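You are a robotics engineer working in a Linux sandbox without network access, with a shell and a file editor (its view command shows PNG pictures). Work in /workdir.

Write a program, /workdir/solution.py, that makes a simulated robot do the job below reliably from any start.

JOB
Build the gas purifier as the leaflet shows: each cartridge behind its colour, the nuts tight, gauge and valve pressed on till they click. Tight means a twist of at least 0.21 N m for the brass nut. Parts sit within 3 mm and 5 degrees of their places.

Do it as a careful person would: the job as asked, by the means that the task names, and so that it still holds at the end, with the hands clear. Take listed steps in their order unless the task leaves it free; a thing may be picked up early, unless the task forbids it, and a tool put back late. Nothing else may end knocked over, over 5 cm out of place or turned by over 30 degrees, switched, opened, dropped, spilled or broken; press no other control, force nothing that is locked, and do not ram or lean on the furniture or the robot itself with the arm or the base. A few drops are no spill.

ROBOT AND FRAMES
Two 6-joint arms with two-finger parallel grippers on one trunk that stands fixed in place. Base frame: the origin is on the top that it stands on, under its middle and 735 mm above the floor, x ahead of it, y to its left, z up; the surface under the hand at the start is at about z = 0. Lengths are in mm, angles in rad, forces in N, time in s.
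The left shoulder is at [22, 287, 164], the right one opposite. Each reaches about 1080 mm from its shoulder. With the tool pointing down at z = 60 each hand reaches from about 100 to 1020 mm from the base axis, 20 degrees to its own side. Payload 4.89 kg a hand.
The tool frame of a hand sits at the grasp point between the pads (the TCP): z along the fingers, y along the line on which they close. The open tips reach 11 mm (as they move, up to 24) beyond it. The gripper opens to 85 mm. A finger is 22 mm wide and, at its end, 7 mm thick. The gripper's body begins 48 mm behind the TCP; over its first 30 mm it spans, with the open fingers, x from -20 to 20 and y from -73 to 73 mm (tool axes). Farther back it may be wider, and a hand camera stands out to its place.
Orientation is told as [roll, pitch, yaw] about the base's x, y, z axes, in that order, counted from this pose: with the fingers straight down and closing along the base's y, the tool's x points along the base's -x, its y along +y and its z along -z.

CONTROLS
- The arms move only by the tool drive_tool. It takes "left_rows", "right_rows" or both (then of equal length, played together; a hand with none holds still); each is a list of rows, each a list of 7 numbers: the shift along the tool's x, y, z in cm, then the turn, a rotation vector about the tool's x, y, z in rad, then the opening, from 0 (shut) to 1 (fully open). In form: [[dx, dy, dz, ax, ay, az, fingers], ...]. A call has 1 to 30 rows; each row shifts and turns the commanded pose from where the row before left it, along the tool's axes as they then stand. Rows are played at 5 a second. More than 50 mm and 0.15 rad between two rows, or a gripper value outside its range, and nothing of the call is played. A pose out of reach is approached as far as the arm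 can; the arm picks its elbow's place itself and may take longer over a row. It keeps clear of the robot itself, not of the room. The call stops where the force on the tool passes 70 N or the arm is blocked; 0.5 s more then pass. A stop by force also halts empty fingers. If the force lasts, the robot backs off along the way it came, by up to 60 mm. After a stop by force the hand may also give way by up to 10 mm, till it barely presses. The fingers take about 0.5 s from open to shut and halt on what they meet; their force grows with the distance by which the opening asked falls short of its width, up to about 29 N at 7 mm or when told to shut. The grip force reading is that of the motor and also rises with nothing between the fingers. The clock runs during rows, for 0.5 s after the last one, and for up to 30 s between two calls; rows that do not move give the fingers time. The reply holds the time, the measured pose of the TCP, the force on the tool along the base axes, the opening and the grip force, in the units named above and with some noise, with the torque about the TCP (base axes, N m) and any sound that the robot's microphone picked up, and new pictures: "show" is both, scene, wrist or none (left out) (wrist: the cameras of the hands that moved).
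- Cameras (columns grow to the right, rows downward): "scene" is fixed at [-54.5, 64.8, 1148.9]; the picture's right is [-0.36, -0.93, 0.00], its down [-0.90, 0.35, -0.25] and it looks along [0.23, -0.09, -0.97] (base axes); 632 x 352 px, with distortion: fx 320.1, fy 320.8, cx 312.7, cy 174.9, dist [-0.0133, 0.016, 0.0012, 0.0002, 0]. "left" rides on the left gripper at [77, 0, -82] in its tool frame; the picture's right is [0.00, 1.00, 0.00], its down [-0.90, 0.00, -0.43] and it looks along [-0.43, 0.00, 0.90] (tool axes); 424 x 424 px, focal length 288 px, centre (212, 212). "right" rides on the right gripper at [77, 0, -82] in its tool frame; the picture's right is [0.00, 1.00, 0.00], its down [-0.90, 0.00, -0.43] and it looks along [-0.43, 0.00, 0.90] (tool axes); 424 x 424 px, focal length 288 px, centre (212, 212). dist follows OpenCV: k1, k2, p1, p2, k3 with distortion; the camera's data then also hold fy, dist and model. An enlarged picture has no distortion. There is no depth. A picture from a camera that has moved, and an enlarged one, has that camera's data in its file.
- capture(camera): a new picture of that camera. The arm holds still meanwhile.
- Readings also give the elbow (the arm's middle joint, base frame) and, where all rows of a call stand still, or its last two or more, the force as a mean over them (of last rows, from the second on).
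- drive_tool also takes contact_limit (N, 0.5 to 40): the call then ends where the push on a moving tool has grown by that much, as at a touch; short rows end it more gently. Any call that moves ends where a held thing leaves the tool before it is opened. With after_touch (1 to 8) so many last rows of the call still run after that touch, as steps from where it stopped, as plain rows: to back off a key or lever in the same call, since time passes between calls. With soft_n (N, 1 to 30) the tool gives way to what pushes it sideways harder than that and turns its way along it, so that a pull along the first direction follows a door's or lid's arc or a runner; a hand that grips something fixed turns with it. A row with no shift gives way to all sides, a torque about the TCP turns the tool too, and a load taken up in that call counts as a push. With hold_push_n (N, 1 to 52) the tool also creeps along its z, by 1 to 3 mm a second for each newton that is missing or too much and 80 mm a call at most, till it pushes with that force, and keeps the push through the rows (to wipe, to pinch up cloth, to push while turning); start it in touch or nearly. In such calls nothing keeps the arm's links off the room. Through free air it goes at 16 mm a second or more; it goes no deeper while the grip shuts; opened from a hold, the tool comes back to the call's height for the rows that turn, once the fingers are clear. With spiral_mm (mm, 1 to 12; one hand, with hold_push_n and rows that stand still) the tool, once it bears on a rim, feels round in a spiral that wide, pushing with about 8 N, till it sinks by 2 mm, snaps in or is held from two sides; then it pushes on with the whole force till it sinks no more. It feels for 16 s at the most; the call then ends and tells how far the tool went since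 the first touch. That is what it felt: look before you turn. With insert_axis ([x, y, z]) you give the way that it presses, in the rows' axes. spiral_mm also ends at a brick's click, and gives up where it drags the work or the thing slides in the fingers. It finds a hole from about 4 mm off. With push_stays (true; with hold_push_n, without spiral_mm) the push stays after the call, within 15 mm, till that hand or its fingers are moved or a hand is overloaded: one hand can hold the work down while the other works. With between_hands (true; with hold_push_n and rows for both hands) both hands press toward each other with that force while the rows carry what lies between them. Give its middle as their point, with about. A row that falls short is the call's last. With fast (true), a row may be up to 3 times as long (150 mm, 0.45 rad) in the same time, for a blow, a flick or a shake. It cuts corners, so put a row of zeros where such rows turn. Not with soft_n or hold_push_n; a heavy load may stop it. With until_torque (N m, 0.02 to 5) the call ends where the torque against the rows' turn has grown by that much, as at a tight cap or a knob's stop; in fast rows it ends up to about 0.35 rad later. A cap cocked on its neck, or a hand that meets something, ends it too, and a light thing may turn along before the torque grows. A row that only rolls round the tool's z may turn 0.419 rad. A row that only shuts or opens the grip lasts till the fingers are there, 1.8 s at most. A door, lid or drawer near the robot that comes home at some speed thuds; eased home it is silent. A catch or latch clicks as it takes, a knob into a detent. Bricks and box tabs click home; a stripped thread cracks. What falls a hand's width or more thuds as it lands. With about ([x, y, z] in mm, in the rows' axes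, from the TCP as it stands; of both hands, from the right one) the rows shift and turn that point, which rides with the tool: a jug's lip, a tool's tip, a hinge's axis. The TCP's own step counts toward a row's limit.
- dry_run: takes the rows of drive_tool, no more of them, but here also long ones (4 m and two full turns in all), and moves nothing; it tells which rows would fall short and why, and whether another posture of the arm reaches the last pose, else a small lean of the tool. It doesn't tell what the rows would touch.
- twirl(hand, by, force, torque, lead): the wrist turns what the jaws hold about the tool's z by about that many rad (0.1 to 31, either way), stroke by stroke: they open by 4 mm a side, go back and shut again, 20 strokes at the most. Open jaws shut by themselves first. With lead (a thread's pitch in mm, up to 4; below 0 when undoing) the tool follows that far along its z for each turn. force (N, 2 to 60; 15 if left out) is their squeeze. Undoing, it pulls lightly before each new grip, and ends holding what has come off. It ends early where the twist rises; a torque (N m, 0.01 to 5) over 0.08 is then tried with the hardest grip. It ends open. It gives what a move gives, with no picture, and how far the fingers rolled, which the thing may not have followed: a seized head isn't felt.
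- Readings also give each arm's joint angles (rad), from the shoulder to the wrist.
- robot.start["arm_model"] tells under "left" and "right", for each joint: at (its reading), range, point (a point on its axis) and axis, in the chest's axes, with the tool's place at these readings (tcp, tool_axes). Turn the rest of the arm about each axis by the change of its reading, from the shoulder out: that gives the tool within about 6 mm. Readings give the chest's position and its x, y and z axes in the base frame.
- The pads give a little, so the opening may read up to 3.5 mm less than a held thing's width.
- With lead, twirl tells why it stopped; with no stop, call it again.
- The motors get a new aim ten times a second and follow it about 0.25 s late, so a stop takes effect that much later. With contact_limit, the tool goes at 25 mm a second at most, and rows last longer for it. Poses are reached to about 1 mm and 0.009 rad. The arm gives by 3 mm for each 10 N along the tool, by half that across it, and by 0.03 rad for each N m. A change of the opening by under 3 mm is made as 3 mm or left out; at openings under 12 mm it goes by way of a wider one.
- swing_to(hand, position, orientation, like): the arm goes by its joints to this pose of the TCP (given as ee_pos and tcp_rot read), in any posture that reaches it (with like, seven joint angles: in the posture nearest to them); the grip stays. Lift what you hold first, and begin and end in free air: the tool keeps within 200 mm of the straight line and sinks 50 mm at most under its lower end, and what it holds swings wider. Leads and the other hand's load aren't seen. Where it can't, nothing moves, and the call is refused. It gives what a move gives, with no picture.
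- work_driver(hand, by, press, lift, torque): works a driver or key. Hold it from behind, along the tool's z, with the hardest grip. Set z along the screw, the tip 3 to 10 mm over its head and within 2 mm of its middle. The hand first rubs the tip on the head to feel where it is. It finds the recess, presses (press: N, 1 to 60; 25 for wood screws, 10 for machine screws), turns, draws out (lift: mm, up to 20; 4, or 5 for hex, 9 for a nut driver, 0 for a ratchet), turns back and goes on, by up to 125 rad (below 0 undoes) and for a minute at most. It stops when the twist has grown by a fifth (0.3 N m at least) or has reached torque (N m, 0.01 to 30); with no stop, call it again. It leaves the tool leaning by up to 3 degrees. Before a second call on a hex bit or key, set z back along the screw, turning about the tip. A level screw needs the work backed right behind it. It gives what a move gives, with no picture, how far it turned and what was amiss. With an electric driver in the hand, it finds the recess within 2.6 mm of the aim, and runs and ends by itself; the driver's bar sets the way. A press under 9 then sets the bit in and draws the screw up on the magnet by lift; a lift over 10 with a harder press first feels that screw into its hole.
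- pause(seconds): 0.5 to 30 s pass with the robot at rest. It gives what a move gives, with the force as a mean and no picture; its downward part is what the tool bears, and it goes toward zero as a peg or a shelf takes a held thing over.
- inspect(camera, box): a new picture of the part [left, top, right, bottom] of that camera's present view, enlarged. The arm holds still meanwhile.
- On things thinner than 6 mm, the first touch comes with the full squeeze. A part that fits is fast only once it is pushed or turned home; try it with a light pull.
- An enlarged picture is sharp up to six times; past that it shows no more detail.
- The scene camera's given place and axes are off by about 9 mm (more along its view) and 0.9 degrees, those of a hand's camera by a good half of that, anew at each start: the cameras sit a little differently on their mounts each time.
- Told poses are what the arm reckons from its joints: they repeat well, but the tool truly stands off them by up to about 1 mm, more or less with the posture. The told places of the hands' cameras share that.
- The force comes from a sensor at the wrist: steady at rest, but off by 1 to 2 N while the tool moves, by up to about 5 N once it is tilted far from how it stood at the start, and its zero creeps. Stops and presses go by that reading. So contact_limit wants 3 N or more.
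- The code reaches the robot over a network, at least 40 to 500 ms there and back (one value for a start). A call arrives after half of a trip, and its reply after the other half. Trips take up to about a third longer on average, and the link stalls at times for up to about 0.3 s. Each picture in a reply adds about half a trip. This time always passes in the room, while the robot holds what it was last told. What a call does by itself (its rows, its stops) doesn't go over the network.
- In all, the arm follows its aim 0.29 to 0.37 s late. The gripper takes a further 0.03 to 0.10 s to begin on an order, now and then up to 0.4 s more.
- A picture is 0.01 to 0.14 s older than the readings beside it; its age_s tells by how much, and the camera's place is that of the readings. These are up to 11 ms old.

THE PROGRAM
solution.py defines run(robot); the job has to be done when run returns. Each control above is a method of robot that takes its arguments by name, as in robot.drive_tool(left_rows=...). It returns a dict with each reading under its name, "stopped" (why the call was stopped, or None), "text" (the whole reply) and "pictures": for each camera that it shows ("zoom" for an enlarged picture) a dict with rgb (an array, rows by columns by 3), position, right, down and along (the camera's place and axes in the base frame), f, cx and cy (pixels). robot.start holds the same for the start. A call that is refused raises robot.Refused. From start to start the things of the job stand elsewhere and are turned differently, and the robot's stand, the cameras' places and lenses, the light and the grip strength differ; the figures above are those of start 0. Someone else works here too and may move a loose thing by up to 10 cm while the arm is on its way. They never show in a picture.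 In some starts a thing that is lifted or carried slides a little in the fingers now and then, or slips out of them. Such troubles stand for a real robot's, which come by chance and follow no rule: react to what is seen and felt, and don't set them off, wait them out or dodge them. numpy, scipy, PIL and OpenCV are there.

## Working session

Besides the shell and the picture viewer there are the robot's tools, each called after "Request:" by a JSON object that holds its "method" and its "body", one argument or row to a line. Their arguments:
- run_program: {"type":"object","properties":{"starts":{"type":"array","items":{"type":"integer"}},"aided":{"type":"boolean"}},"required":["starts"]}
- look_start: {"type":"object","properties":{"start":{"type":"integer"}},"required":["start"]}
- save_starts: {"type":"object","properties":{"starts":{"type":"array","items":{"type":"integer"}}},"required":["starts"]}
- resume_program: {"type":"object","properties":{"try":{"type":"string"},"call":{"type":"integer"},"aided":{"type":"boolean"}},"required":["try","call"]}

Start 0 reads:
t: 0.0
left_ee_pos: [543.6, 139.8, 336.2]
left_tcp_rot: [-0.002, 0.0, 0.0]
left_force: [0.0, 0.0, 0.0]
left_wrist_torque: [0.0, 0.0, 0.0]
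left_opening: 85.2
left_finger_force: 0.1
left_joint angles: [0.283, 0.119, 0.0, 1.473, 1.592, 1.569, 0.283]
left_elbow: [106.0, 399.0, 586.0]
right_ee_pos: [447.6, -338.8, 348.1]
right_tcp_rot: [0.0, -0.002, -0.002]
right_force: [0.0, 0.0, 0.0]
right_wrist_torque: [0.0, 0.0, 0.0]
right_opening: 85.2
right_finger_force: 0.1
right_joint angles: [-0.138, -0.284, 0.0, 1.808, 1.525, 1.571, -0.136]
right_elbow: [-57.0, -397.0, 572.0]
chest position: [0.1, -0.0, 163.9]
chest axes: [[1.0, 0.0, 0.0], [0.0, 1.0, 0.0], [0.0, 0.0, 1.0]]
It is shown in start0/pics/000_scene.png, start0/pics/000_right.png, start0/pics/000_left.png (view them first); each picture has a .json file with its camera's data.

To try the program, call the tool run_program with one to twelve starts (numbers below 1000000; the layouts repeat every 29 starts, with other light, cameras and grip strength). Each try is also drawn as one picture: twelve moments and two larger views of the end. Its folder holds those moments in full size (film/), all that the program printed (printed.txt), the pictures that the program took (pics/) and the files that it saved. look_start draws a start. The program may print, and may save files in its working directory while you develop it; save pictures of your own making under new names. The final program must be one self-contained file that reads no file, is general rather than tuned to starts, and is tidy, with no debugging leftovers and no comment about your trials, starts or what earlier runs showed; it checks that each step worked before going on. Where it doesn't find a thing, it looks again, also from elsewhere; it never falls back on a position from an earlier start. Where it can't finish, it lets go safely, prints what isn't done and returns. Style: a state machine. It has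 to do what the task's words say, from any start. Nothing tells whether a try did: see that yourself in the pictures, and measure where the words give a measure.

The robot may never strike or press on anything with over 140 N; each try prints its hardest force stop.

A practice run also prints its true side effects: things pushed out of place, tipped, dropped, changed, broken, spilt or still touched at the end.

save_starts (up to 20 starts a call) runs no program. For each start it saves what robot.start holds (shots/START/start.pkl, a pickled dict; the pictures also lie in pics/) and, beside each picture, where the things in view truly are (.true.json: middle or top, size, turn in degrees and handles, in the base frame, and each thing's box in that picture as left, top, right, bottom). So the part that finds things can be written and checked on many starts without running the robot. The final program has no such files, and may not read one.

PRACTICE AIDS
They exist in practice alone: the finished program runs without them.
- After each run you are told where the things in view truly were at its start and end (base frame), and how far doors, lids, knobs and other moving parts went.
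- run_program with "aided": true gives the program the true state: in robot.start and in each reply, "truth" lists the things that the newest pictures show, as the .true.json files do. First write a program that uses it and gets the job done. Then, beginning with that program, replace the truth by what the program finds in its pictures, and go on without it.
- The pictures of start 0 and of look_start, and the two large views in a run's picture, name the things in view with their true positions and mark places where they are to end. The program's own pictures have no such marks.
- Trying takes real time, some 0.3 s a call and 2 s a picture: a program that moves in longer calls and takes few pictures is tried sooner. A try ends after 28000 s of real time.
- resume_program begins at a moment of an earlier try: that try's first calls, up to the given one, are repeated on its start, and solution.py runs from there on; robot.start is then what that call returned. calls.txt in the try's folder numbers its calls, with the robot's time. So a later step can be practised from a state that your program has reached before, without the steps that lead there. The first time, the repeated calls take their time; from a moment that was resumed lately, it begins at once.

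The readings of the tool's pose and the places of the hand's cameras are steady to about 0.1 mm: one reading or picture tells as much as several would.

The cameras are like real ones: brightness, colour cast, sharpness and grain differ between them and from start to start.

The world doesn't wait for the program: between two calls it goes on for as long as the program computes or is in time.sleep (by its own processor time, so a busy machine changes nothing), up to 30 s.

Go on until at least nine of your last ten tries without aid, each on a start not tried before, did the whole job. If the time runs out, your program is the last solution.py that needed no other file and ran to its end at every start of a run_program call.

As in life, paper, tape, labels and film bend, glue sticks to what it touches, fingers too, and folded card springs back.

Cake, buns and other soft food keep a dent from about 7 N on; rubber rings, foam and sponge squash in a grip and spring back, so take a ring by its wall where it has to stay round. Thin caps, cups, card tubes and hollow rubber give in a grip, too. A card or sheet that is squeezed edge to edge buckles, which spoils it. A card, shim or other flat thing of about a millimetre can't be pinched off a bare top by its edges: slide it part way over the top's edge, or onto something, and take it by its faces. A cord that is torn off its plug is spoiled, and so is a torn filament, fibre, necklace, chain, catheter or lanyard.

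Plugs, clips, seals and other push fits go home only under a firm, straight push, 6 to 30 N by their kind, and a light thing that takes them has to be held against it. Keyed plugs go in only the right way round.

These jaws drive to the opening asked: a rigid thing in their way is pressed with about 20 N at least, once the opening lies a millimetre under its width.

```bash
cd /workdir; ls -laR . | head -50; cat start0/pics/*.json
```

```text
.:
total 16
drwxr-xr-x  4 agent agent 4096 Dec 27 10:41 .
drwxr-xr-x 22 root  root  4096 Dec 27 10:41 ..
drwxr-xr-x  2 agent agent 4096 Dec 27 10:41 pics
drwxr-xr-x  3 agent agent 4096 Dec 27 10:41 start0

./pics:
total 8
drwxr-xr-x 2 agent agent 4096 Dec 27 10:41 .
drwxr-xr-x 4 agent agent 4096 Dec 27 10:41 ..

./start0:
total 12
drwxr-xr-x 3 agent agent 4096 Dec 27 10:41 .
drwxr-xr-x 4 agent agent 4096 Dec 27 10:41 ..
drwxr-xr-x 2 agent agent 4096 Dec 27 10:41 pics

./start0/pics:
total 868
drwxr-xr-x 2 agent agent   4096 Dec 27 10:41 .
drwxr-xr-x 3 agent agent   4096 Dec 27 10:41 ..
-rw-r--r-- 1 agent agent    189 Jan  1  1970 000_left.json
-rw-r--r-- 1 agent agent 220177 Jan  1  1970 000_left.png
-rw-r--r-- 1 agent agent    194 Jan  1  1970 000_right.json
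-rw-r--r-- 1 agent agent 289721 Jan  1  1970 000_right.png
-rw-r--r-- 1 agent agent    273 Jan  1  1970 000_scene.json
-rw-r--r-- 1 agent agent 355976 Jan  1  1970 000_scene.png
{"position": [466.5, 140.2, 418.3], "right": [0.0, 1.0, -0.001], "down": [0.9026, 0.0003, 0.4305], "along": [0.4305, -0.0009, -0.9026], "f": 287.9, "cx": 212.0, "cy": 212.0, "age_s": 0.032}{"position": [371.2, -337.8, 429.1], "right": [0.0012, 1.0, 0.0001], "down": [0.9022, -0.0011, 0.4312], "along": [0.4312, -0.0004, -0.9022], "f": 287.9, "cx": 212.0, "cy": 212.0, "age_s": 0.036}{"position": [-54.5, 64.8, 1148.9], "right": [-0.3613, -0.9325, 0.0], "down": [-0.9029, 0.3498, -0.2497], "along": [0.2329, -0.0902, -0.9683], "f": 320.1, "cx": 312.7, "cy": 174.9, "fy": 320.8, "dist": [-0.0133, 0.016, 0.0012, 0.0002, 0], "model": "radial", "age_s": 0.064}
```

View /workdir/start0/pics/000_scene.png

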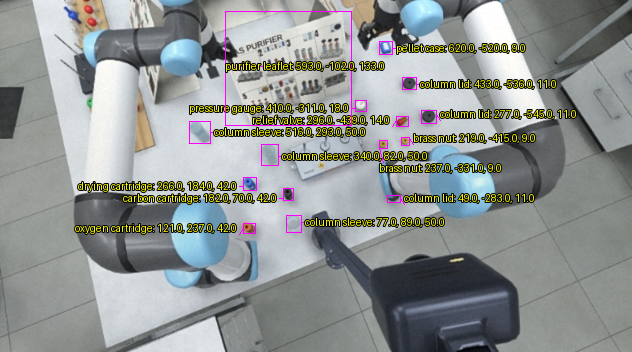

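View /workdir/start0/pics/000_left.png

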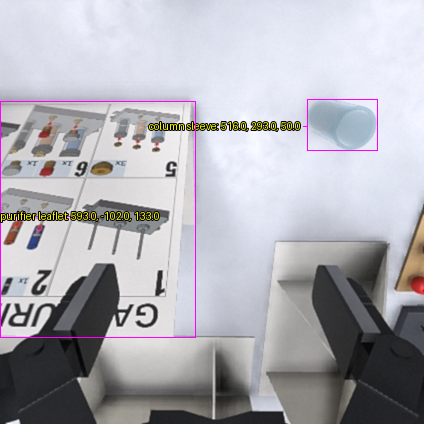

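View /workdir/start0/pics/000_right.png

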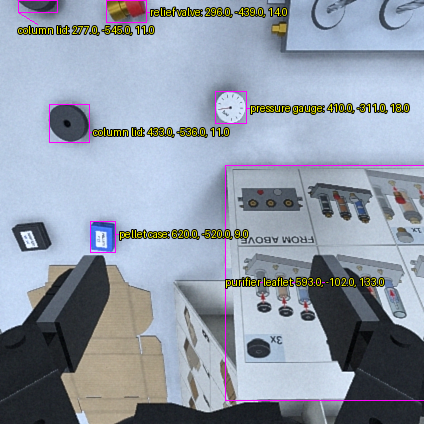

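Request:
{"method": "save_starts", "body": {
  "starts": [0,1,2,3,4,5,6,7,8,9,10,11,12,13,14,15,16,17,18,19]
}}

```text
shots/0: start.pkl, pics/000_scene.true.json, pics/000_right.true.json, pics/000_left.true.json
shots/1: start.pkl, pics/000_scene.true.json, pics/000_right.true.json, pics/000_left.true.json
shots/2: start.pkl, pics/000_scene.true.json, pics/000_right.true.json, pics/000_left.true.json
shots/3: start.pkl, pics/000_scene.true.json, pics/000_right.true.json, pics/000_left.true.json
shots/4: start.pkl, pics/000_scene.true.json, pics/000_right.true.json, pics/000_left.true.json
shots/5: start.pkl, pics/000_scene.true.json, pics/000_right.true.json, pics/000_left.true.json
shots/6: start.pkl, pics/000_scene.true.json, pics/000_right.true.json, pics/000_left.true.json
shots/7: start.pkl, pics/000_scene.true.json, pics/000_right.true.json, pics/000_left.true.json
shots/8: start.pkl, pics/000_scene.true.json, pics/000_right.true.json, pics/000_left.true.json
shots/9: start.pkl, pics/000_scene.true.json, pics/000_right.true.json, pics/000_left.true.json
shots/10: start.pkl, pics/000_scene.true.json, pics/000_right.true.json, pics/000_left.true.json
shots/11: start.pkl, pics/000_scene.true.json, pics/000_right.true.json, pics/000_left.true.json
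shots/12: start.pkl, pics/000_scene.true.json, pics/000_right.true.json, pics/000_left.true.json
shots/13: start.pkl, pics/000_scene.true.json, pics/000_right.true.json, pics/000_left.true.json
shots/14: start.pkl, pics/000_scene.true.json, pics/000_right.true.json, pics/000_left.true.json
shots/15: start.pkl, pics/000_scene.true.json, pics/000_right.true.json, pics/000_left.true.json
shots/16: start.pkl, pics/000_scene.true.json, pics/000_right.true.json, pics/000_left.true.json
shots/17: start.pkl, pics/000_scene.true.json, pics/000_right.true.json, pics/000_left.true.json
shots/18: start.pkl, pics/000_scene.true.json, pics/000_right.true.json, pics/000_left.true.json
shots/19: start.pkl, pics/000_scene.true.json, pics/000_right.true.json, pics/000_left.true.json
```

```bash
cd /workdir; nproc; free -g; python3 -c "import cv2, scipy, numpy, PIL, sys; print(cv2.__version__, scipy.__version__, numpy.__version__, PIL.__version__, sys.version)"; pip list 2>/dev/null
```

```text
2
               total        used        free      shared  buff/cache   available
Mem:               3           0           3           0           0           3
Swap:              0           0           0
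4.12.0 1.16.1 2.3.5 12.3.0 3.13.15 (main, Aug  5 2026, 12:25:43) [GCC 15.3.0]
```

```bash
cd /workdir; ls -R shots/0; cat shots/0/pics/000_scene.true.json; echo; cat shots/0/pics/000_right.true.json; python3 -c "
import pickle
d=pickle.load(open('shots/0/start.pkl','rb'))
for k,v in d.items():
    if k=='pictures':
        for c,p in v.items(): print(c,{a:(b if a!='rgb' else b.shape) for a,b in p.items()})
    else: print(k,repr(v))
"
```

```text
shots/0:
pics
start.pkl

shots/0/pics:
000_left.json
000_left.png
000_left.true.json
000_right.json
000_right.png
000_right.true.json
000_scene.json
000_scene.png
000_scene.true.json
{"time_s": 0.0, "things": [{"name": "drying cartridge", "centre": [266.0, 184.0, 42.0], "size": [30.0, 30.0, 84.0], "yaw": -132.0, "tilt": 0, "foot_top_z": [0.0, 84.0], "box": [243, 177, 256, 190]}, {"name": "column sleeve", "centre": [516.0, 293.0, 50.0], "size": [47.0, 47.0, 100.0], "yaw": 25.0, "tilt": 0, "foot_top_z": [0.0, 100.0], "box": [189, 121, 210, 143]}, {"name": "column lid", "centre": [433.0, -536.0, 11.0], "size": [50.0, 50.0, 21.0], "yaw": 67.0, "tilt": 0, "foot_top_z": [0.0, 21.0], "box": [402, 77, 416, 89]}, {"name": "oxygen cartridge", "centre": [121.0, 237.0, 42.0], "size": [30.0, 30.0, 84.0], "yaw": -73.0, "tilt": 0, "foot_top_z": [0.0, 84.0], "box": [243, 223, 255, 233]}, {"name": "column sleeve", "centre": [77.0, 89.0, 50.0], "size": [47.0, 47.0, 100.0], "yaw": -27.0, "tilt": 0, "foot_top_z": [0.0, 100.0], "box": [286, 215, 301, 232]}, {"name": "column lid", "centre": [277.0, -545.0, 11.0], "size": [50.0, 50.0, 21.0], "yaw": 103.0, "tilt": 0, "foot_top_z": [0.0, 21.0], "box": [421, 110, 436, 123]}, {"name": "carbon cartridge", "centre": [182.0, 70.0, 42.0], "size": [30.0, 30.0, 84.0], "yaw": -54.0, "tilt": 0, "foot_top_z": [0.0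, 84.0], "box": [283, 188, 293, 200]}, {"name": "column sleeve", "centre": [340.0, 82.0, 50.0], "size": [47.0, 47.0, 100.0], "yaw": -40.0, "tilt": 0, "foot_top_z": [0.0, 100.0], "box": [261, 144, 278, 165]}, {"name": "column lid", "centre": [49.0, -283.0, 11.0], "size": [50.0, 50.0, 21.0], "yaw": -49.0, "tilt": 0, "foot_top_z": [0.0, 21.0], "box": [387, 195, 400, 202]}, {"name": "brass nut", "centre": [237.0, -331.0, 9.0], "size": [28.0, 28.0, 17.0], "yaw": 163.0, "tilt": 0, "foot_top_z": [0.0, 17.0], "box": [379, 140, 387, 148]}, {"name": "brass nut", "centre": [219.0, -415.0, 9.0], "size": [28.0, 28.0, 17.0], "yaw": -115.0, "tilt": 0, "foot_top_z": [0.0, 17.0], "box": [401, 137, 409, 145]}, {"name": "pressure gauge", "centre": [410.0, -311.0, 18.0], "size": [40.0, 40.0, 36.0], "yaw": 53.0, "tilt": 0, "foot_top_z": [0.0, 36.0], "box": [355, 100, 366, 111]}, {"name": "relief valve", "centre": [296.0, -439.0, 14.0], "size": [28.0, 28.0, 40.0], "yaw": -75.0, "tilt": 84, "foot_top_z": [-3.0, 30.0], "box": [396, 116, 408, 126]}, {"name": "purifier leaflet", "centre": [593.0, -102.0, 133.0], "size": [420.0, 193.0, 265.0], "yaw": -90.0, "tilt": 0, "foot_top_z": [0.0, 265.0], "box": [225, 11, 351, 125]}, {"name": "pellet case", "centre": [620.0, -520.0, 9.0], "size": [48.0, 36.0, 18.0], "yaw": -8.0, "tilt": 0, "foot_top_z": [0.0, 18.0], "box": [379, 41, 392, 54]}]}
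{"time_s": 0.0, "things": [{"name": "drying cartridge", "centre": [266.0, 184.0, 42.0], "size": [30.0, 30.0, 84.0], "yaw": -132.0, "tilt": 0, "foot_top_z": [0.0, 84.0]}, {"name": "column sleeve", "centre": [516.0, 293.0, 50.0], "size": [47.0, 47.0, 100.0], "yaw": 25.0, "tilt": 0, "foot_top_z": [0.0, 100.0]}, {"name": "column lid", "centre": [433.0, -536.0, 11.0], "size": [50.0, 50.0, 21.0], "yaw": 67.0, "tilt": 0, "foot_top_z": [0.0, 21.0], "box": [49, 104, 89, 142]}, {"name": "oxygen cartridge", "centre": [121.0, 237.0, 42.0], "size": [30.0, 30.0, 84.0], "yaw": -73.0, "tilt": 0, "foot_top_z": [0.0, 84.0]}, {"name": "column sleeve", "centre": [77.0, 89.0, 50.0], "size": [47.0, 47.0, 100.0], "yaw": -27.0, "tilt": 0, "foot_top_z": [0.0, 100.0]}, {"name": "column lid", "centre": [277.0, -545.0, 11.0], "size": [50.0, 50.0, 21.0], "yaw": 103.0, "tilt": 0, "foot_top_z": [0.0, 21.0], "box": [18, 0, 57, 12]}, {"name": "carbon cartridge", "centre": [182.0, 70.0, 42.0], "size": [30.0, 30.0, 84.0], "yaw": -54.0, "tilt": 0, "foot_top_z": [0.0, 84.0]}, {"name": "column sleeve", "centre": [340.0, 82.0, 50.0], "size": [47.0, 47.0, 100.0], "yaw": -40.0, "tilt": 0, "foot_top_z": [0.0, 100.0]}, {"name": "column lid", "centre": [49.0, -283.0, 11.0], "size": [50.0, 50.0, 21.0], "yaw": -49.0, "tilt": 0, "foot_top_z": [0.0, 21.0]}, {"name": "brass nut", "centre": [237.0, -331.0, 9.0], "size": [28.0, 28.0, 17.0], "yaw": 163.0, "tilt": 0, "foot_top_z": [0.0, 17.0]}, {"name": "brass nut", "centre": [219.0, -415.0, 9.0], "size": [28.0, 28.0, 17.0], "yaw": -115.0, "tilt": 0, "foot_top_z": [0.0, 17.0]}, {"name": "pressure gauge", "centre": [410.0, -311.0, 18.0], "size": [40.0, 40.0, 36.0], "yaw": 53.0, "tilt": 0, "foot_top_z": [0.0, 36.0], "box": [215, 91, 246, 123]}, {"name": "relief valve", "centre":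 [296.0, -439.0, 14.0], "size": [28.0, 28.0, 40.0], "yaw": -75.0, "tilt": 84, "foot_top_z": [-3.0, 30.0], "box": [106, 0, 146, 22]}, {"name": "purifier leaflet", "centre": [593.0, -102.0, 133.0], "size": [420.0, 193.0, 265.0], "yaw": -90.0, "tilt": 0, "foot_top_z": [0.0, 265.0], "box": [225, 165, 424, 400]}, {"name": "pellet case", "centre": [620.0, -520.0, 9.0], "size": [48.0, 36.0, 18.0], "yaw": -8.0, "tilt": 0, "foot_top_z": [0.0, 18.0], "box": [90, 221, 115, 252]}]}stopped None
text 't: 0.0\nleft_ee_pos: [543.6, 139.8, 336.2]\nleft_tcp_rot: [-0.002, 0.0, 0.0]\nleft_force: [0.0, 0.0, 0.0]\nleft_wrist_torque: [0.0, 0.0, 0.0]\nleft_opening: 85.2\nleft_finger_force: 0.1\nleft_joint angles: [0.283, 0.119, 0.0, 1.473, 1.592, 1.569, 0.283]\nleft_elbow: [106.0, 399.0, 586.0]\nright_ee_pos: [447.6, -338.8, 348.1]\nright_tcp_rot: [0.0, -0.002, -0.002]\nright_force: [0.0, 0.0, 0.0]\nright_wrist_torque: [0.0, 0.0, 0.0]\nright_opening: 85.2\nright_finger_force: 0.1\nright_joint angles: [-0.138, -0.284, 0.0, 1.808, 1.525, 1.571, -0.136]\nright_elbow: [-57.0, -397.0, 572.0]\nchest position: [0.1, -0.0, 163.9]\nchest axes: [[1.0, 0.0, 0.0], [0.0, 1.0, 0.0], [0.0, 0.0, 1.0]]'
t 0.0
left_ee_pos [543.6, 139.8, 336.2]
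left_tcp_rot [-0.002, 0.0, 0.0]
left_force [0.0, 0.0, 0.0]
left_wrist_torque [0.0, 0.0, 0.0]
left_opening 85.2
left_finger_force 0.1
left_joint angles [0.283, 0.119, 0.0, 1.473, 1.592, 1.569, 0.283]
left_elbow [106.0, 399.0, 586.0]
right_ee_pos [447.6, -338.8, 348.1]
right_tcp_rot [0.0, -0.002, -0.002]
right_force [0.0, 0.0, 0.0]
right_wrist_torque [0.0, 0.0, 0.0]
right_opening 85.2
right_finger_force 0.1
right_joint angles [-0.138, -0.284, 0.0, 1.808, 1.525, 1.571, -0.136]
right_elbow [-57.0, -397.0, 572.0]
chest position [0.1, -0.0, 163.9]
chest axes [[1.0, 0.0, 0.0], [0.0, 1.0, 0.0], [0.0, 0.0, 1.0]]
scene {'position': array([ -54.5,   64.8, 1148.9]), 'right': array([-0.3613, -0.9325,  0.    ]), 'down': array([-0.9029,  0.3498, -0.2497]), 'along': array([ 0.2329, -0.0902, -0.9683]), 'f': 320.1, 'cx': 312.7, 'cy': 174.9, 'fy': 320.8, 'dist': array([-0.0133,  0.016 ,  0.0012,  0.0002,  0.    ]), 'model': 'radial', 'age_s': 0.064, 'rgb': (352, 632, 3)}
right {'position': array([ 371.2, -337.8,  429.1]), 'right': array([1.2e-03, 1.0e+00, 1.0e-04]), 'down': array([ 0.9022, -0.0011,  0.4312]), 'along': array([ 4.312e-01, -4.000e-04, -9.022e-01]), 'f': 287.9, 'cx': 212.0, 'cy': 212.0, 'age_s': 0.036, 'rgb': (424, 424, 3)}
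left {'position': array([466.5, 140.2, 418.3]), 'right': array([ 0.   ,  1.   , -0.001]), 'down': array([9.026e-01, 3.000e-04, 4.305e-01]), 'along': array([ 4.305e-01, -9.000e-04, -9.026e-01]), 'f': 287.9, 'cx': 212.0, 'cy': 212.0, 'age_s': 0.032, 'rgb': (424, 424, 3)}
arm_model {'left': {'at': [0.28257, 0.11868, 0.0, 1.47253, 1.59209, 1.56975, 0.28205], 'range': [[-2.96706, 2.96706], [-1.65806, 1.95477], [0.0, 0.0], [0.03491, 2.86234], [-1.15192, 4.76475], [-2.96706, 2.96706], [-3.05433, 3.05433]], 'point': [[60.0, 420.0, 0.0], [21.5, 287.5, 0.0], [21.5, 287.5, 0.0], [106.4, 399.3, 422.0], [482.8, 290.0, 414.0], [447.3, 168.0, 414.0], [543.4, 140.0, 314.1]], 'axis': [[0.0, 0.0, -1.0], [0.2788, 0.9604, 0.0], [0.0, 0.0, 0.0], [0.2788, 0.9604, 0.0], [-0.2788, -0.9604, 0.0], [0.9604, -0.2788, 0.0008], [-0.0005, 0.0012, 1.0]], 'slides': [False, False, False, False, False, False, False], 'tcp': [543.5, 139.9, 172.1], 'tool_axes': [[-1.0, 0.0005, -0.0005], [0.0005, 1.0, -0.0012], [0.0005, -0.0012, -1.0]]}, 'right': {'at': [-0.13858, -0.28449, 0.0, 1.80886, 1.52577, 1.57062, -0.13683], 'range': [[-2.96706, 2.96706], [-1.65806, 1.95477], [0.0, 0.0], [0.03491, 2.86234], [-1.15192, 4.76475], [-2.96706, 2.96706], [-3.05433, 3.05433]], 'point': [[60.0, -420.0, 0.0], [79.1, -283.3, 0.0], [79.1, -283.3, 0.0], [-57.2, -396.6, 408.0], [330.7, -450.7, 426.1], [348.2, -324.9, 426.1], [447.4, -338.7, 326.3]], 'axis': [[0.0, 0.0, 1.0], [0.1382, 0.9904, 0.0], [0.0, 0.0, 0.0], [0.1382, 0.9904, 0.0], [-0.1382, -0.9904, 0.0], [-0.9904, 0.1382, -0.0013], [0.0013, -0.0001, -1.0]], 'slides': [False, False, False, False, False, False, False], 'tcp': [447.6, -338.7, 184.2], 'tool_axes': [[-1.0, 0.0018, -0.0013], [0.0018, 1.0, -0.0001], [0.0013, -0.0001, -1.0]]}}
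```

Request:
{"method": "save_starts", "body": {
  "starts": [20,21,22,23,24,25,26,27,28]
}}

```text
shots/20: start.pkl, pics/000_scene.true.json, pics/000_right.true.json, pics/000_left.true.json
shots/21: start.pkl, pics/000_scene.true.json, pics/000_right.true.json, pics/000_left.true.json
shots/22: start.pkl, pics/000_scene.true.json, pics/000_right.true.json, pics/000_left.true.json
shots/23: start.pkl, pics/000_scene.true.json, pics/000_right.true.json, pics/000_left.true.json
shots/24: start.pkl, pics/000_scene.true.json, pics/000_right.true.json, pics/000_left.true.json
shots/25: start.pkl, pics/000_scene.true.json, pics/000_right.true.json, pics/000_left.true.json
shots/26: start.pkl, pics/000_scene.true.json, pics/000_right.true.json, pics/000_left.true.json
shots/27: start.pkl, pics/000_scene.true.json, pics/000_right.true.json, pics/000_left.true.json
shots/28: start.pkl, pics/000_scene.true.json, pics/000_right.true.json, pics/000_left.true.json
```

```bash
cd /workdir; mkdir -p v; python3 -c "
from PIL import Image
ims=[Image.open(f'shots/{i}/pics/000_scene.png') for i in range(6)]
W,H=ims[0].size
o=Image.new('RGB',(W*2,H*3))
for i,m in enumerate(ims): o.paste(m,((i%2)*W,(i//2)*H))
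o=o.resize((int(W*2*1.5),int(H*3*1.5)),Image.LANCZOS)
o.save('v/a.png')
"
```

```text
(no output)
```

View /workdir/v/a.png

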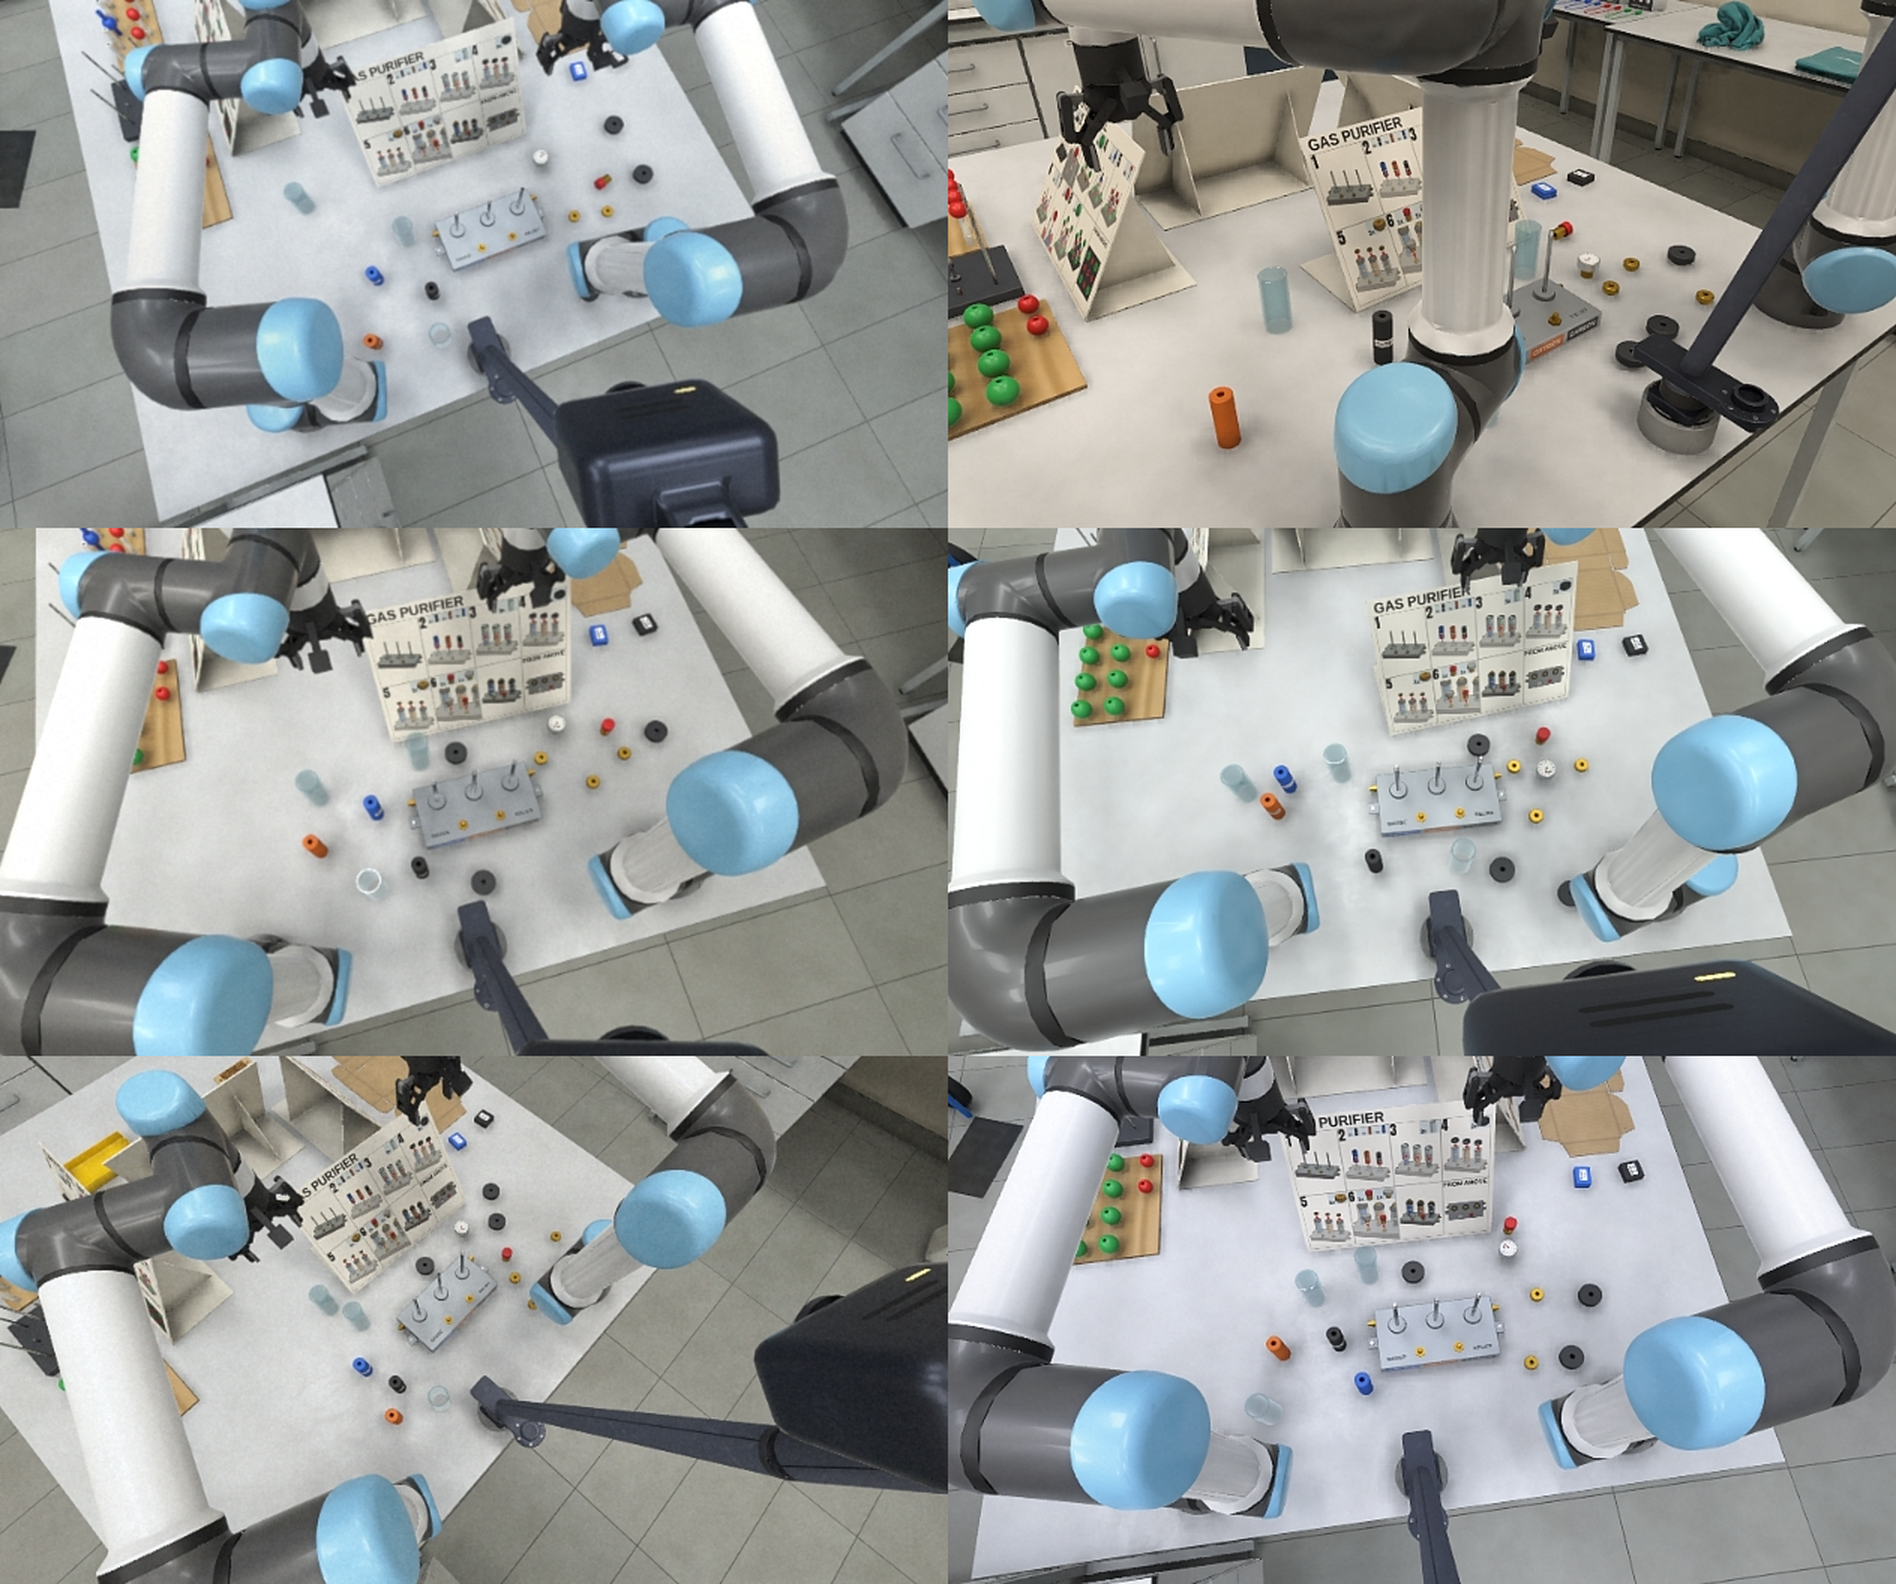

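```bash
cd /workdir; python3 -c "
from PIL import Image
for k,rg in enumerate([range(6,18),range(18,29)]):
    ims=[Image.open(f'shots/{i}/pics/000_scene.png') for i in rg]
    W,H=ims[0].size
    o=Image.new('RGB',(W*3,H*4))
    for i,m in enumerate(ims): o.paste(m,((i%3)*W,(i//3)*H))
    o.save(f'v/a{k}.png')
"
python3 - <<'E'
import json,pickle,collections,numpy as np
D=collections.defaultdict(list)
for i in range(29):
    d=pickle.load(open(f'shots/{i}/start.pkl','rb'))
    p=d['pictures']['scene']
    names={}
    for c in ['scene','left','right']:
        for t in json.load(open(f'shots/{i}/pics/000_{c}.true.json'))['things']:
            names[(t['name'],tuple(t['centre']))]=t
    for t in names.values(): D[t['name']].append((i,t))
    print(i,p['position'],p['along'],p['f'],p['rgb'].shape,d['left_ee_pos'],d['right_ee_pos'],d['left_tcp_rot'],d['right_tcp_rot'],len(names), d['pictures']['left']['f'],d['pictures']['left']['rgb'].shape)
for n,l in D.items():
    c=np.array([t['centre'] for _,t in l])
    print(n,len(l),c.min(0),c.max(0),set(tuple(t['size']) for _,t in l),collections.Counter(t.get('tilt') for _,t in l))
E
```

```text
0 [ -54.5   64.8 1148.9] [ 0.2329 -0.0902 -0.9683] 320.1 (352, 632, 3) [543.6, 139.8, 336.2] [447.6, -338.8, 348.1] [-0.002, 0.0, 0.0] [0.0, -0.002, -0.002] 15 287.9 (424, 424, 3)
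1 [-340.1  684.7  678.8] [ 0.6766 -0.5018 -0.5389] 464.9 (352, 632, 3) [568.1, 491.0, 326.6] [388.5, 8.3, 377.1] [0.0, 0.0, 0.0] [0.0, 0.0, 0.0] 16 287.9 (424, 424, 3)
2 [ -49.1   44.  1078.5] [ 0.3096 -0.0819 -0.9473] 351.7 (352, 632, 3) [458.5, 124.0, 387.7] [520.9, -206.7, 335.4] [0.0, 0.0, 0.0] [0.0, 0.0, 0.0] 16 287.9 (424, 424, 3)
3 [ -97.6   62.5 1041. ] [ 0.3705 -0.0438 -0.9278] 343.4 (352, 632, 3) [456.2, 326.8, 358.6] [544.1, -137.3, 344.8] [0.0, -0.002, -0.002] [0.0, 0.0, 0.0] 16 287.9 (424, 424, 3)
4 [ -14.5  129.2 1038.4] [ 0.2189 -0.2437 -0.9448] 277.4 (352, 632, 3) [465.0, 95.3, 405.1] [475.5, -297.4, 399.6] [0.0, 0.0, 0.0] [0.0, 0.0, 0.0] 15 287.9 (424, 424, 3)
5 [ -37.8   13.1 1052.4] [ 0.3255 -0.0421 -0.9446] 341.7 (352, 632, 3) [533.9, 172.7, 341.4] [520.9, -208.2, 378.4] [0.0, 0.0, 0.0] [0.0, 0.0, 0.0] 14 287.9 (424, 424, 3)
6 [ -26.   145.  1163.9] [ 0.2788 -0.0105 -0.9603] 392.1 (352, 632, 3) [355.7, 314.0, 343.1] [553.9, -92.3, 332.3] [0.0, 0.0, 0.0] [0.002, 0.0, 0.0] 16 287.9 (424, 424, 3)
7 [  -0.  -962.3  451.6] [ 0.2729  0.9032 -0.3314] 426.4 (352, 632, 3) [634.8, 241.9, 318.4] [593.8, -230.1, 322.5] [0.0, 0.0, 0.0] [0.0, 0.0, 0.0] 16 287.9 (424, 424, 3)
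8 [-4.400e+00 -6.000e-01  1.145e+03] [ 0.2889 -0.0657 -0.9551] 336.1 (352, 632, 3) [532.1, 177.3, 378.9] [585.7, -382.4, 336.9] [0.0, 0.002, 0.0] [-0.002, 0.0, 0.0] 16 287.9 (424, 424, 3)
9 [ -16.9  208.2 1098.5] [ 0.2548 -0.3265 -0.9102] 351.0 (352, 632, 3) [469.3, 71.3, 411.5] [487.4, -375.8, 344.7] [-0.002, -0.002, 0.0] [0.0, -0.002, 0.0] 16 287.9 (424, 424, 3)
10 [-8.920e+01  1.000e-01  8.344e+02] [ 4.744e-01  6.000e-04 -8.803e-01] 218.4 (352, 632, 3) [653.6, 309.2, 308.8] [505.9, -242.6, 385.6] [0.0, 0.0, 0.0] [0.0, 0.0, 0.0] 16 287.9 (424, 424, 3)
11 [ -86.3   62.3 1095.6] [ 0.2939 -0.014  -0.9557] 338.4 (352, 632, 3) [294.5, 252.7, 334.8] [512.8, -282.1, 334.8] [0.0, 0.0, -0.002] [0.0, 0.0, 0.0] 16 287.9 (424, 424, 3)
12 [ -82.    80.2 1105. ] [ 0.3172 -0.0807 -0.9449] 309.3 (352, 632, 3) [561.3, 252.2, 373.9] [515.3, -220.5, 400.0] [0.0, 0.0, -0.002] [0.0, 0.0, 0.0] 15 287.9 (424, 424, 3)
13 [ -38.8   68.2 1089.7] [ 0.2851 -0.1597 -0.9451] 293.1 (352, 632, 3) [544.4, 135.6, 341.0] [405.8, -642.5, 316.2] [0.0, 0.0, 0.0] [0.0, 0.0, 0.0] 15 287.9 (424, 424, 3)
14 [ -15.7  165.  1105.2] [ 0.1457 -0.2233 -0.9638] 280.4 (352, 632, 3) [535.1, 168.9, 352.3] [585.0, -244.7, 334.8] [0.0, 0.0, 0.002] [0.002, 0.0, -0.004] 16 287.9 (424, 424, 3)
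15 [ -36.4   38.8 1149.2] [ 0.3238 -0.1356 -0.9364] 296.5 (352, 632, 3) [509.7, 235.3, 312.5] [304.8, -702.8, 329.8] [0.0, 0.0, 0.001] [0.0, 0.002, -0.002] 14 287.9 (424, 424, 3)
16 [ -12.  -114.7 1151.6] [ 0.2958  0.2189 -0.9298] 296.8 (352, 632, 3) [622.6, 487.8, 316.5] [470.0, -67.0, 395.8] [0.0, 0.0, 0.0] [0.0, 0.0, 0.0] 16 287.9 (424, 424, 3)
17 [ -12.3  -21.3 1190.2] [ 0.234   0.0193 -0.972 ] 411.4 (352, 632, 3) [509.3, 348.7, 309.9] [455.7, -133.9, 414.4] [0.002, 0.002, 0.0] [0.0, 0.0, 0.0] 16 287.9 (424, 424, 3)
18 [-100.1  138.4 1098. ] [ 0.3736 -0.0806 -0.9241] 397.1 (352, 632, 3) [536.9, 366.2, 333.9] [527.6, -189.8, 326.5] [0.0, 0.0, 0.0] [0.002, 0.0, -0.002] 16 287.9 (424, 424, 3)
19 [ -14.2   37.5 1123.4] [ 0.284  -0.0559 -0.9572] 346.9 (352, 632, 3) [508.0, 238.4, 366.1] [488.4, -276.1, 396.0] [0.0, 0.0, 0.0] [0.0, 0.0, 0.0] 14 287.9 (424, 424, 3)
20 [  30.6  128.  1077.9] [ 0.2774  0.0417 -0.9599] 417.3 (352, 632, 3) [375.4, 290.8, 398.6] [560.9, -21.4, 344.5] [0.0, 0.0, 0.0] [0.0, -0.002, 0.0] 15 287.9 (424, 424, 3)
21 [-47.7 905.7 754.2] [ 0.3061 -0.6869 -0.6591] 407.0 (352, 632, 3) [251.2, 295.8, 320.2] [559.1, 40.4, 322.1] [0.0, 0.0, 0.0] [0.002, 0.002, -0.002] 16 287.9 (424, 424, 3)
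22 [  -8.2   62.1 1179.6] [ 0.3069 -0.0831 -0.9481] 308.8 (352, 632, 3) [473.0, 42.0, 397.1] [635.7, -481.9, 337.2] [0.0, 0.0, 0.0] [0.002, 0.002, -0.003] 16 287.9 (424, 424, 3)
23 [ 840.2  145.9 1114.8] [-0.2759 -0.0372 -0.9605] 322.0 (352, 632, 3) [367.3, 300.7, 384.9] [555.7, -78.5, 339.9] [-0.002, 0.0, 0.0] [0.002, 0.0, 0.0] 14 287.9 (424, 424, 3)
24 [-99.9 -22.9 829. ] [ 0.3773 -0.1431 -0.915 ] 232.5 (352, 632, 3) [385.8, -44.6, 371.4] [170.3, -809.4, 367.7] [0.0, 0.001, 0.0] [0.0, 0.0, 0.0] 15 287.9 (424, 424, 3)
25 [   5.9   13.5 1144.1] [ 0.2881 -0.0326 -0.957 ] 368.7 (352, 632, 3) [501.6, 251.1, 348.7] [556.4, -244.2, 373.6] [0.0, -0.002, 0.0] [0.0, 0.0, 0.0] 16 287.9 (424, 424, 3)
26 [ -51.3  -13.  1224.3] [ 0.3425  0.0728 -0.9367] 376.4 (352, 632, 3) [632.4, 488.6, 319.2] [544.4, -136.4, 330.6] [0.0, 0.0, 0.0] [0.002, -0.004, 0.0] 16 287.9 (424, 424, 3)
27 [ -820.2 -1836.8   976.7] [ 0.4692  0.8013 -0.3712] 464.9 (352, 632, 3) [607.2, 272.1, 333.1] [502.4, -249.8, 371.3] [-0.002, -0.002, 0.0] [0.0, 0.0, 0.0] 15 287.9 (424, 424, 3)
28 [  23.2   82.7 1125.6] [ 0.2521 -0.1681 -0.953 ] 379.5 (352, 632, 3) [559.5, 39.9, 331.4] [512.9, -282.0, 331.3] [0.0, 0.0, 0.0] [-0.002, -0.002, 0.0] 15 287.9 (424, 424, 3)
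drying cartridge 28 [103.   2.  42.] [391. 373.  42.] {(30.0, 30.0, 84.0)} Counter({0: 28})
column sleeve 86 [  62. -178.   50.] [534. 516.  50.] {(47.0, 47.0, 100.0)} Counter({0: 86})
column lid 83 [  45. -553.   11.] [908. 581.  11.] {(50.0, 50.0, 21.0)} Counter({0: 83})
oxygen cartridge 25 [  92. -179.   42.] [365. 597.  42.] {(30.0, 30.0, 84.0)} Counter({0: 25})
carbon cartridge 29 [  82. -178.   42.] [357. 352.  42.] {(30.0, 30.0, 84.0)} Counter({0: 29})
brass nut 79 [  94. -522.    9.] [847. 314.   9.] {(28.0, 28.0, 17.0)} Counter({0: 79})
pressure gauge 29 [ 285. -387.   18.] [625. 355.  18.] {(40.0, 40.0, 36.0)} Counter({0: 29})
relief valve 29 [ 256. -528.   14.] [695. 450.  20.] {(28.0, 28.0, 40.0)} Counter({0: 18, 84: 11})
purifier leaflet 29 [ 279. -181.  133.] [605. 334. 133.] {(420.0, 193.0, 265.0)} Counter({0: 29})
pellet case 15 [ 620. -520.    9.] [ 620. -270.    9.] {(48.0, 36.0, 18.0)} Counter({0: 15})
strontium ball 8 [580. 625.  27.] [652. 725.  27.] {(41.0, 41.0, 38.0)} Counter({0: 8})Traceback (most recent call last):
  File "<stdin>", line 14, in <module>
  File "<stdin>", line 14, in <genexpr>
KeyError: 'size'
```

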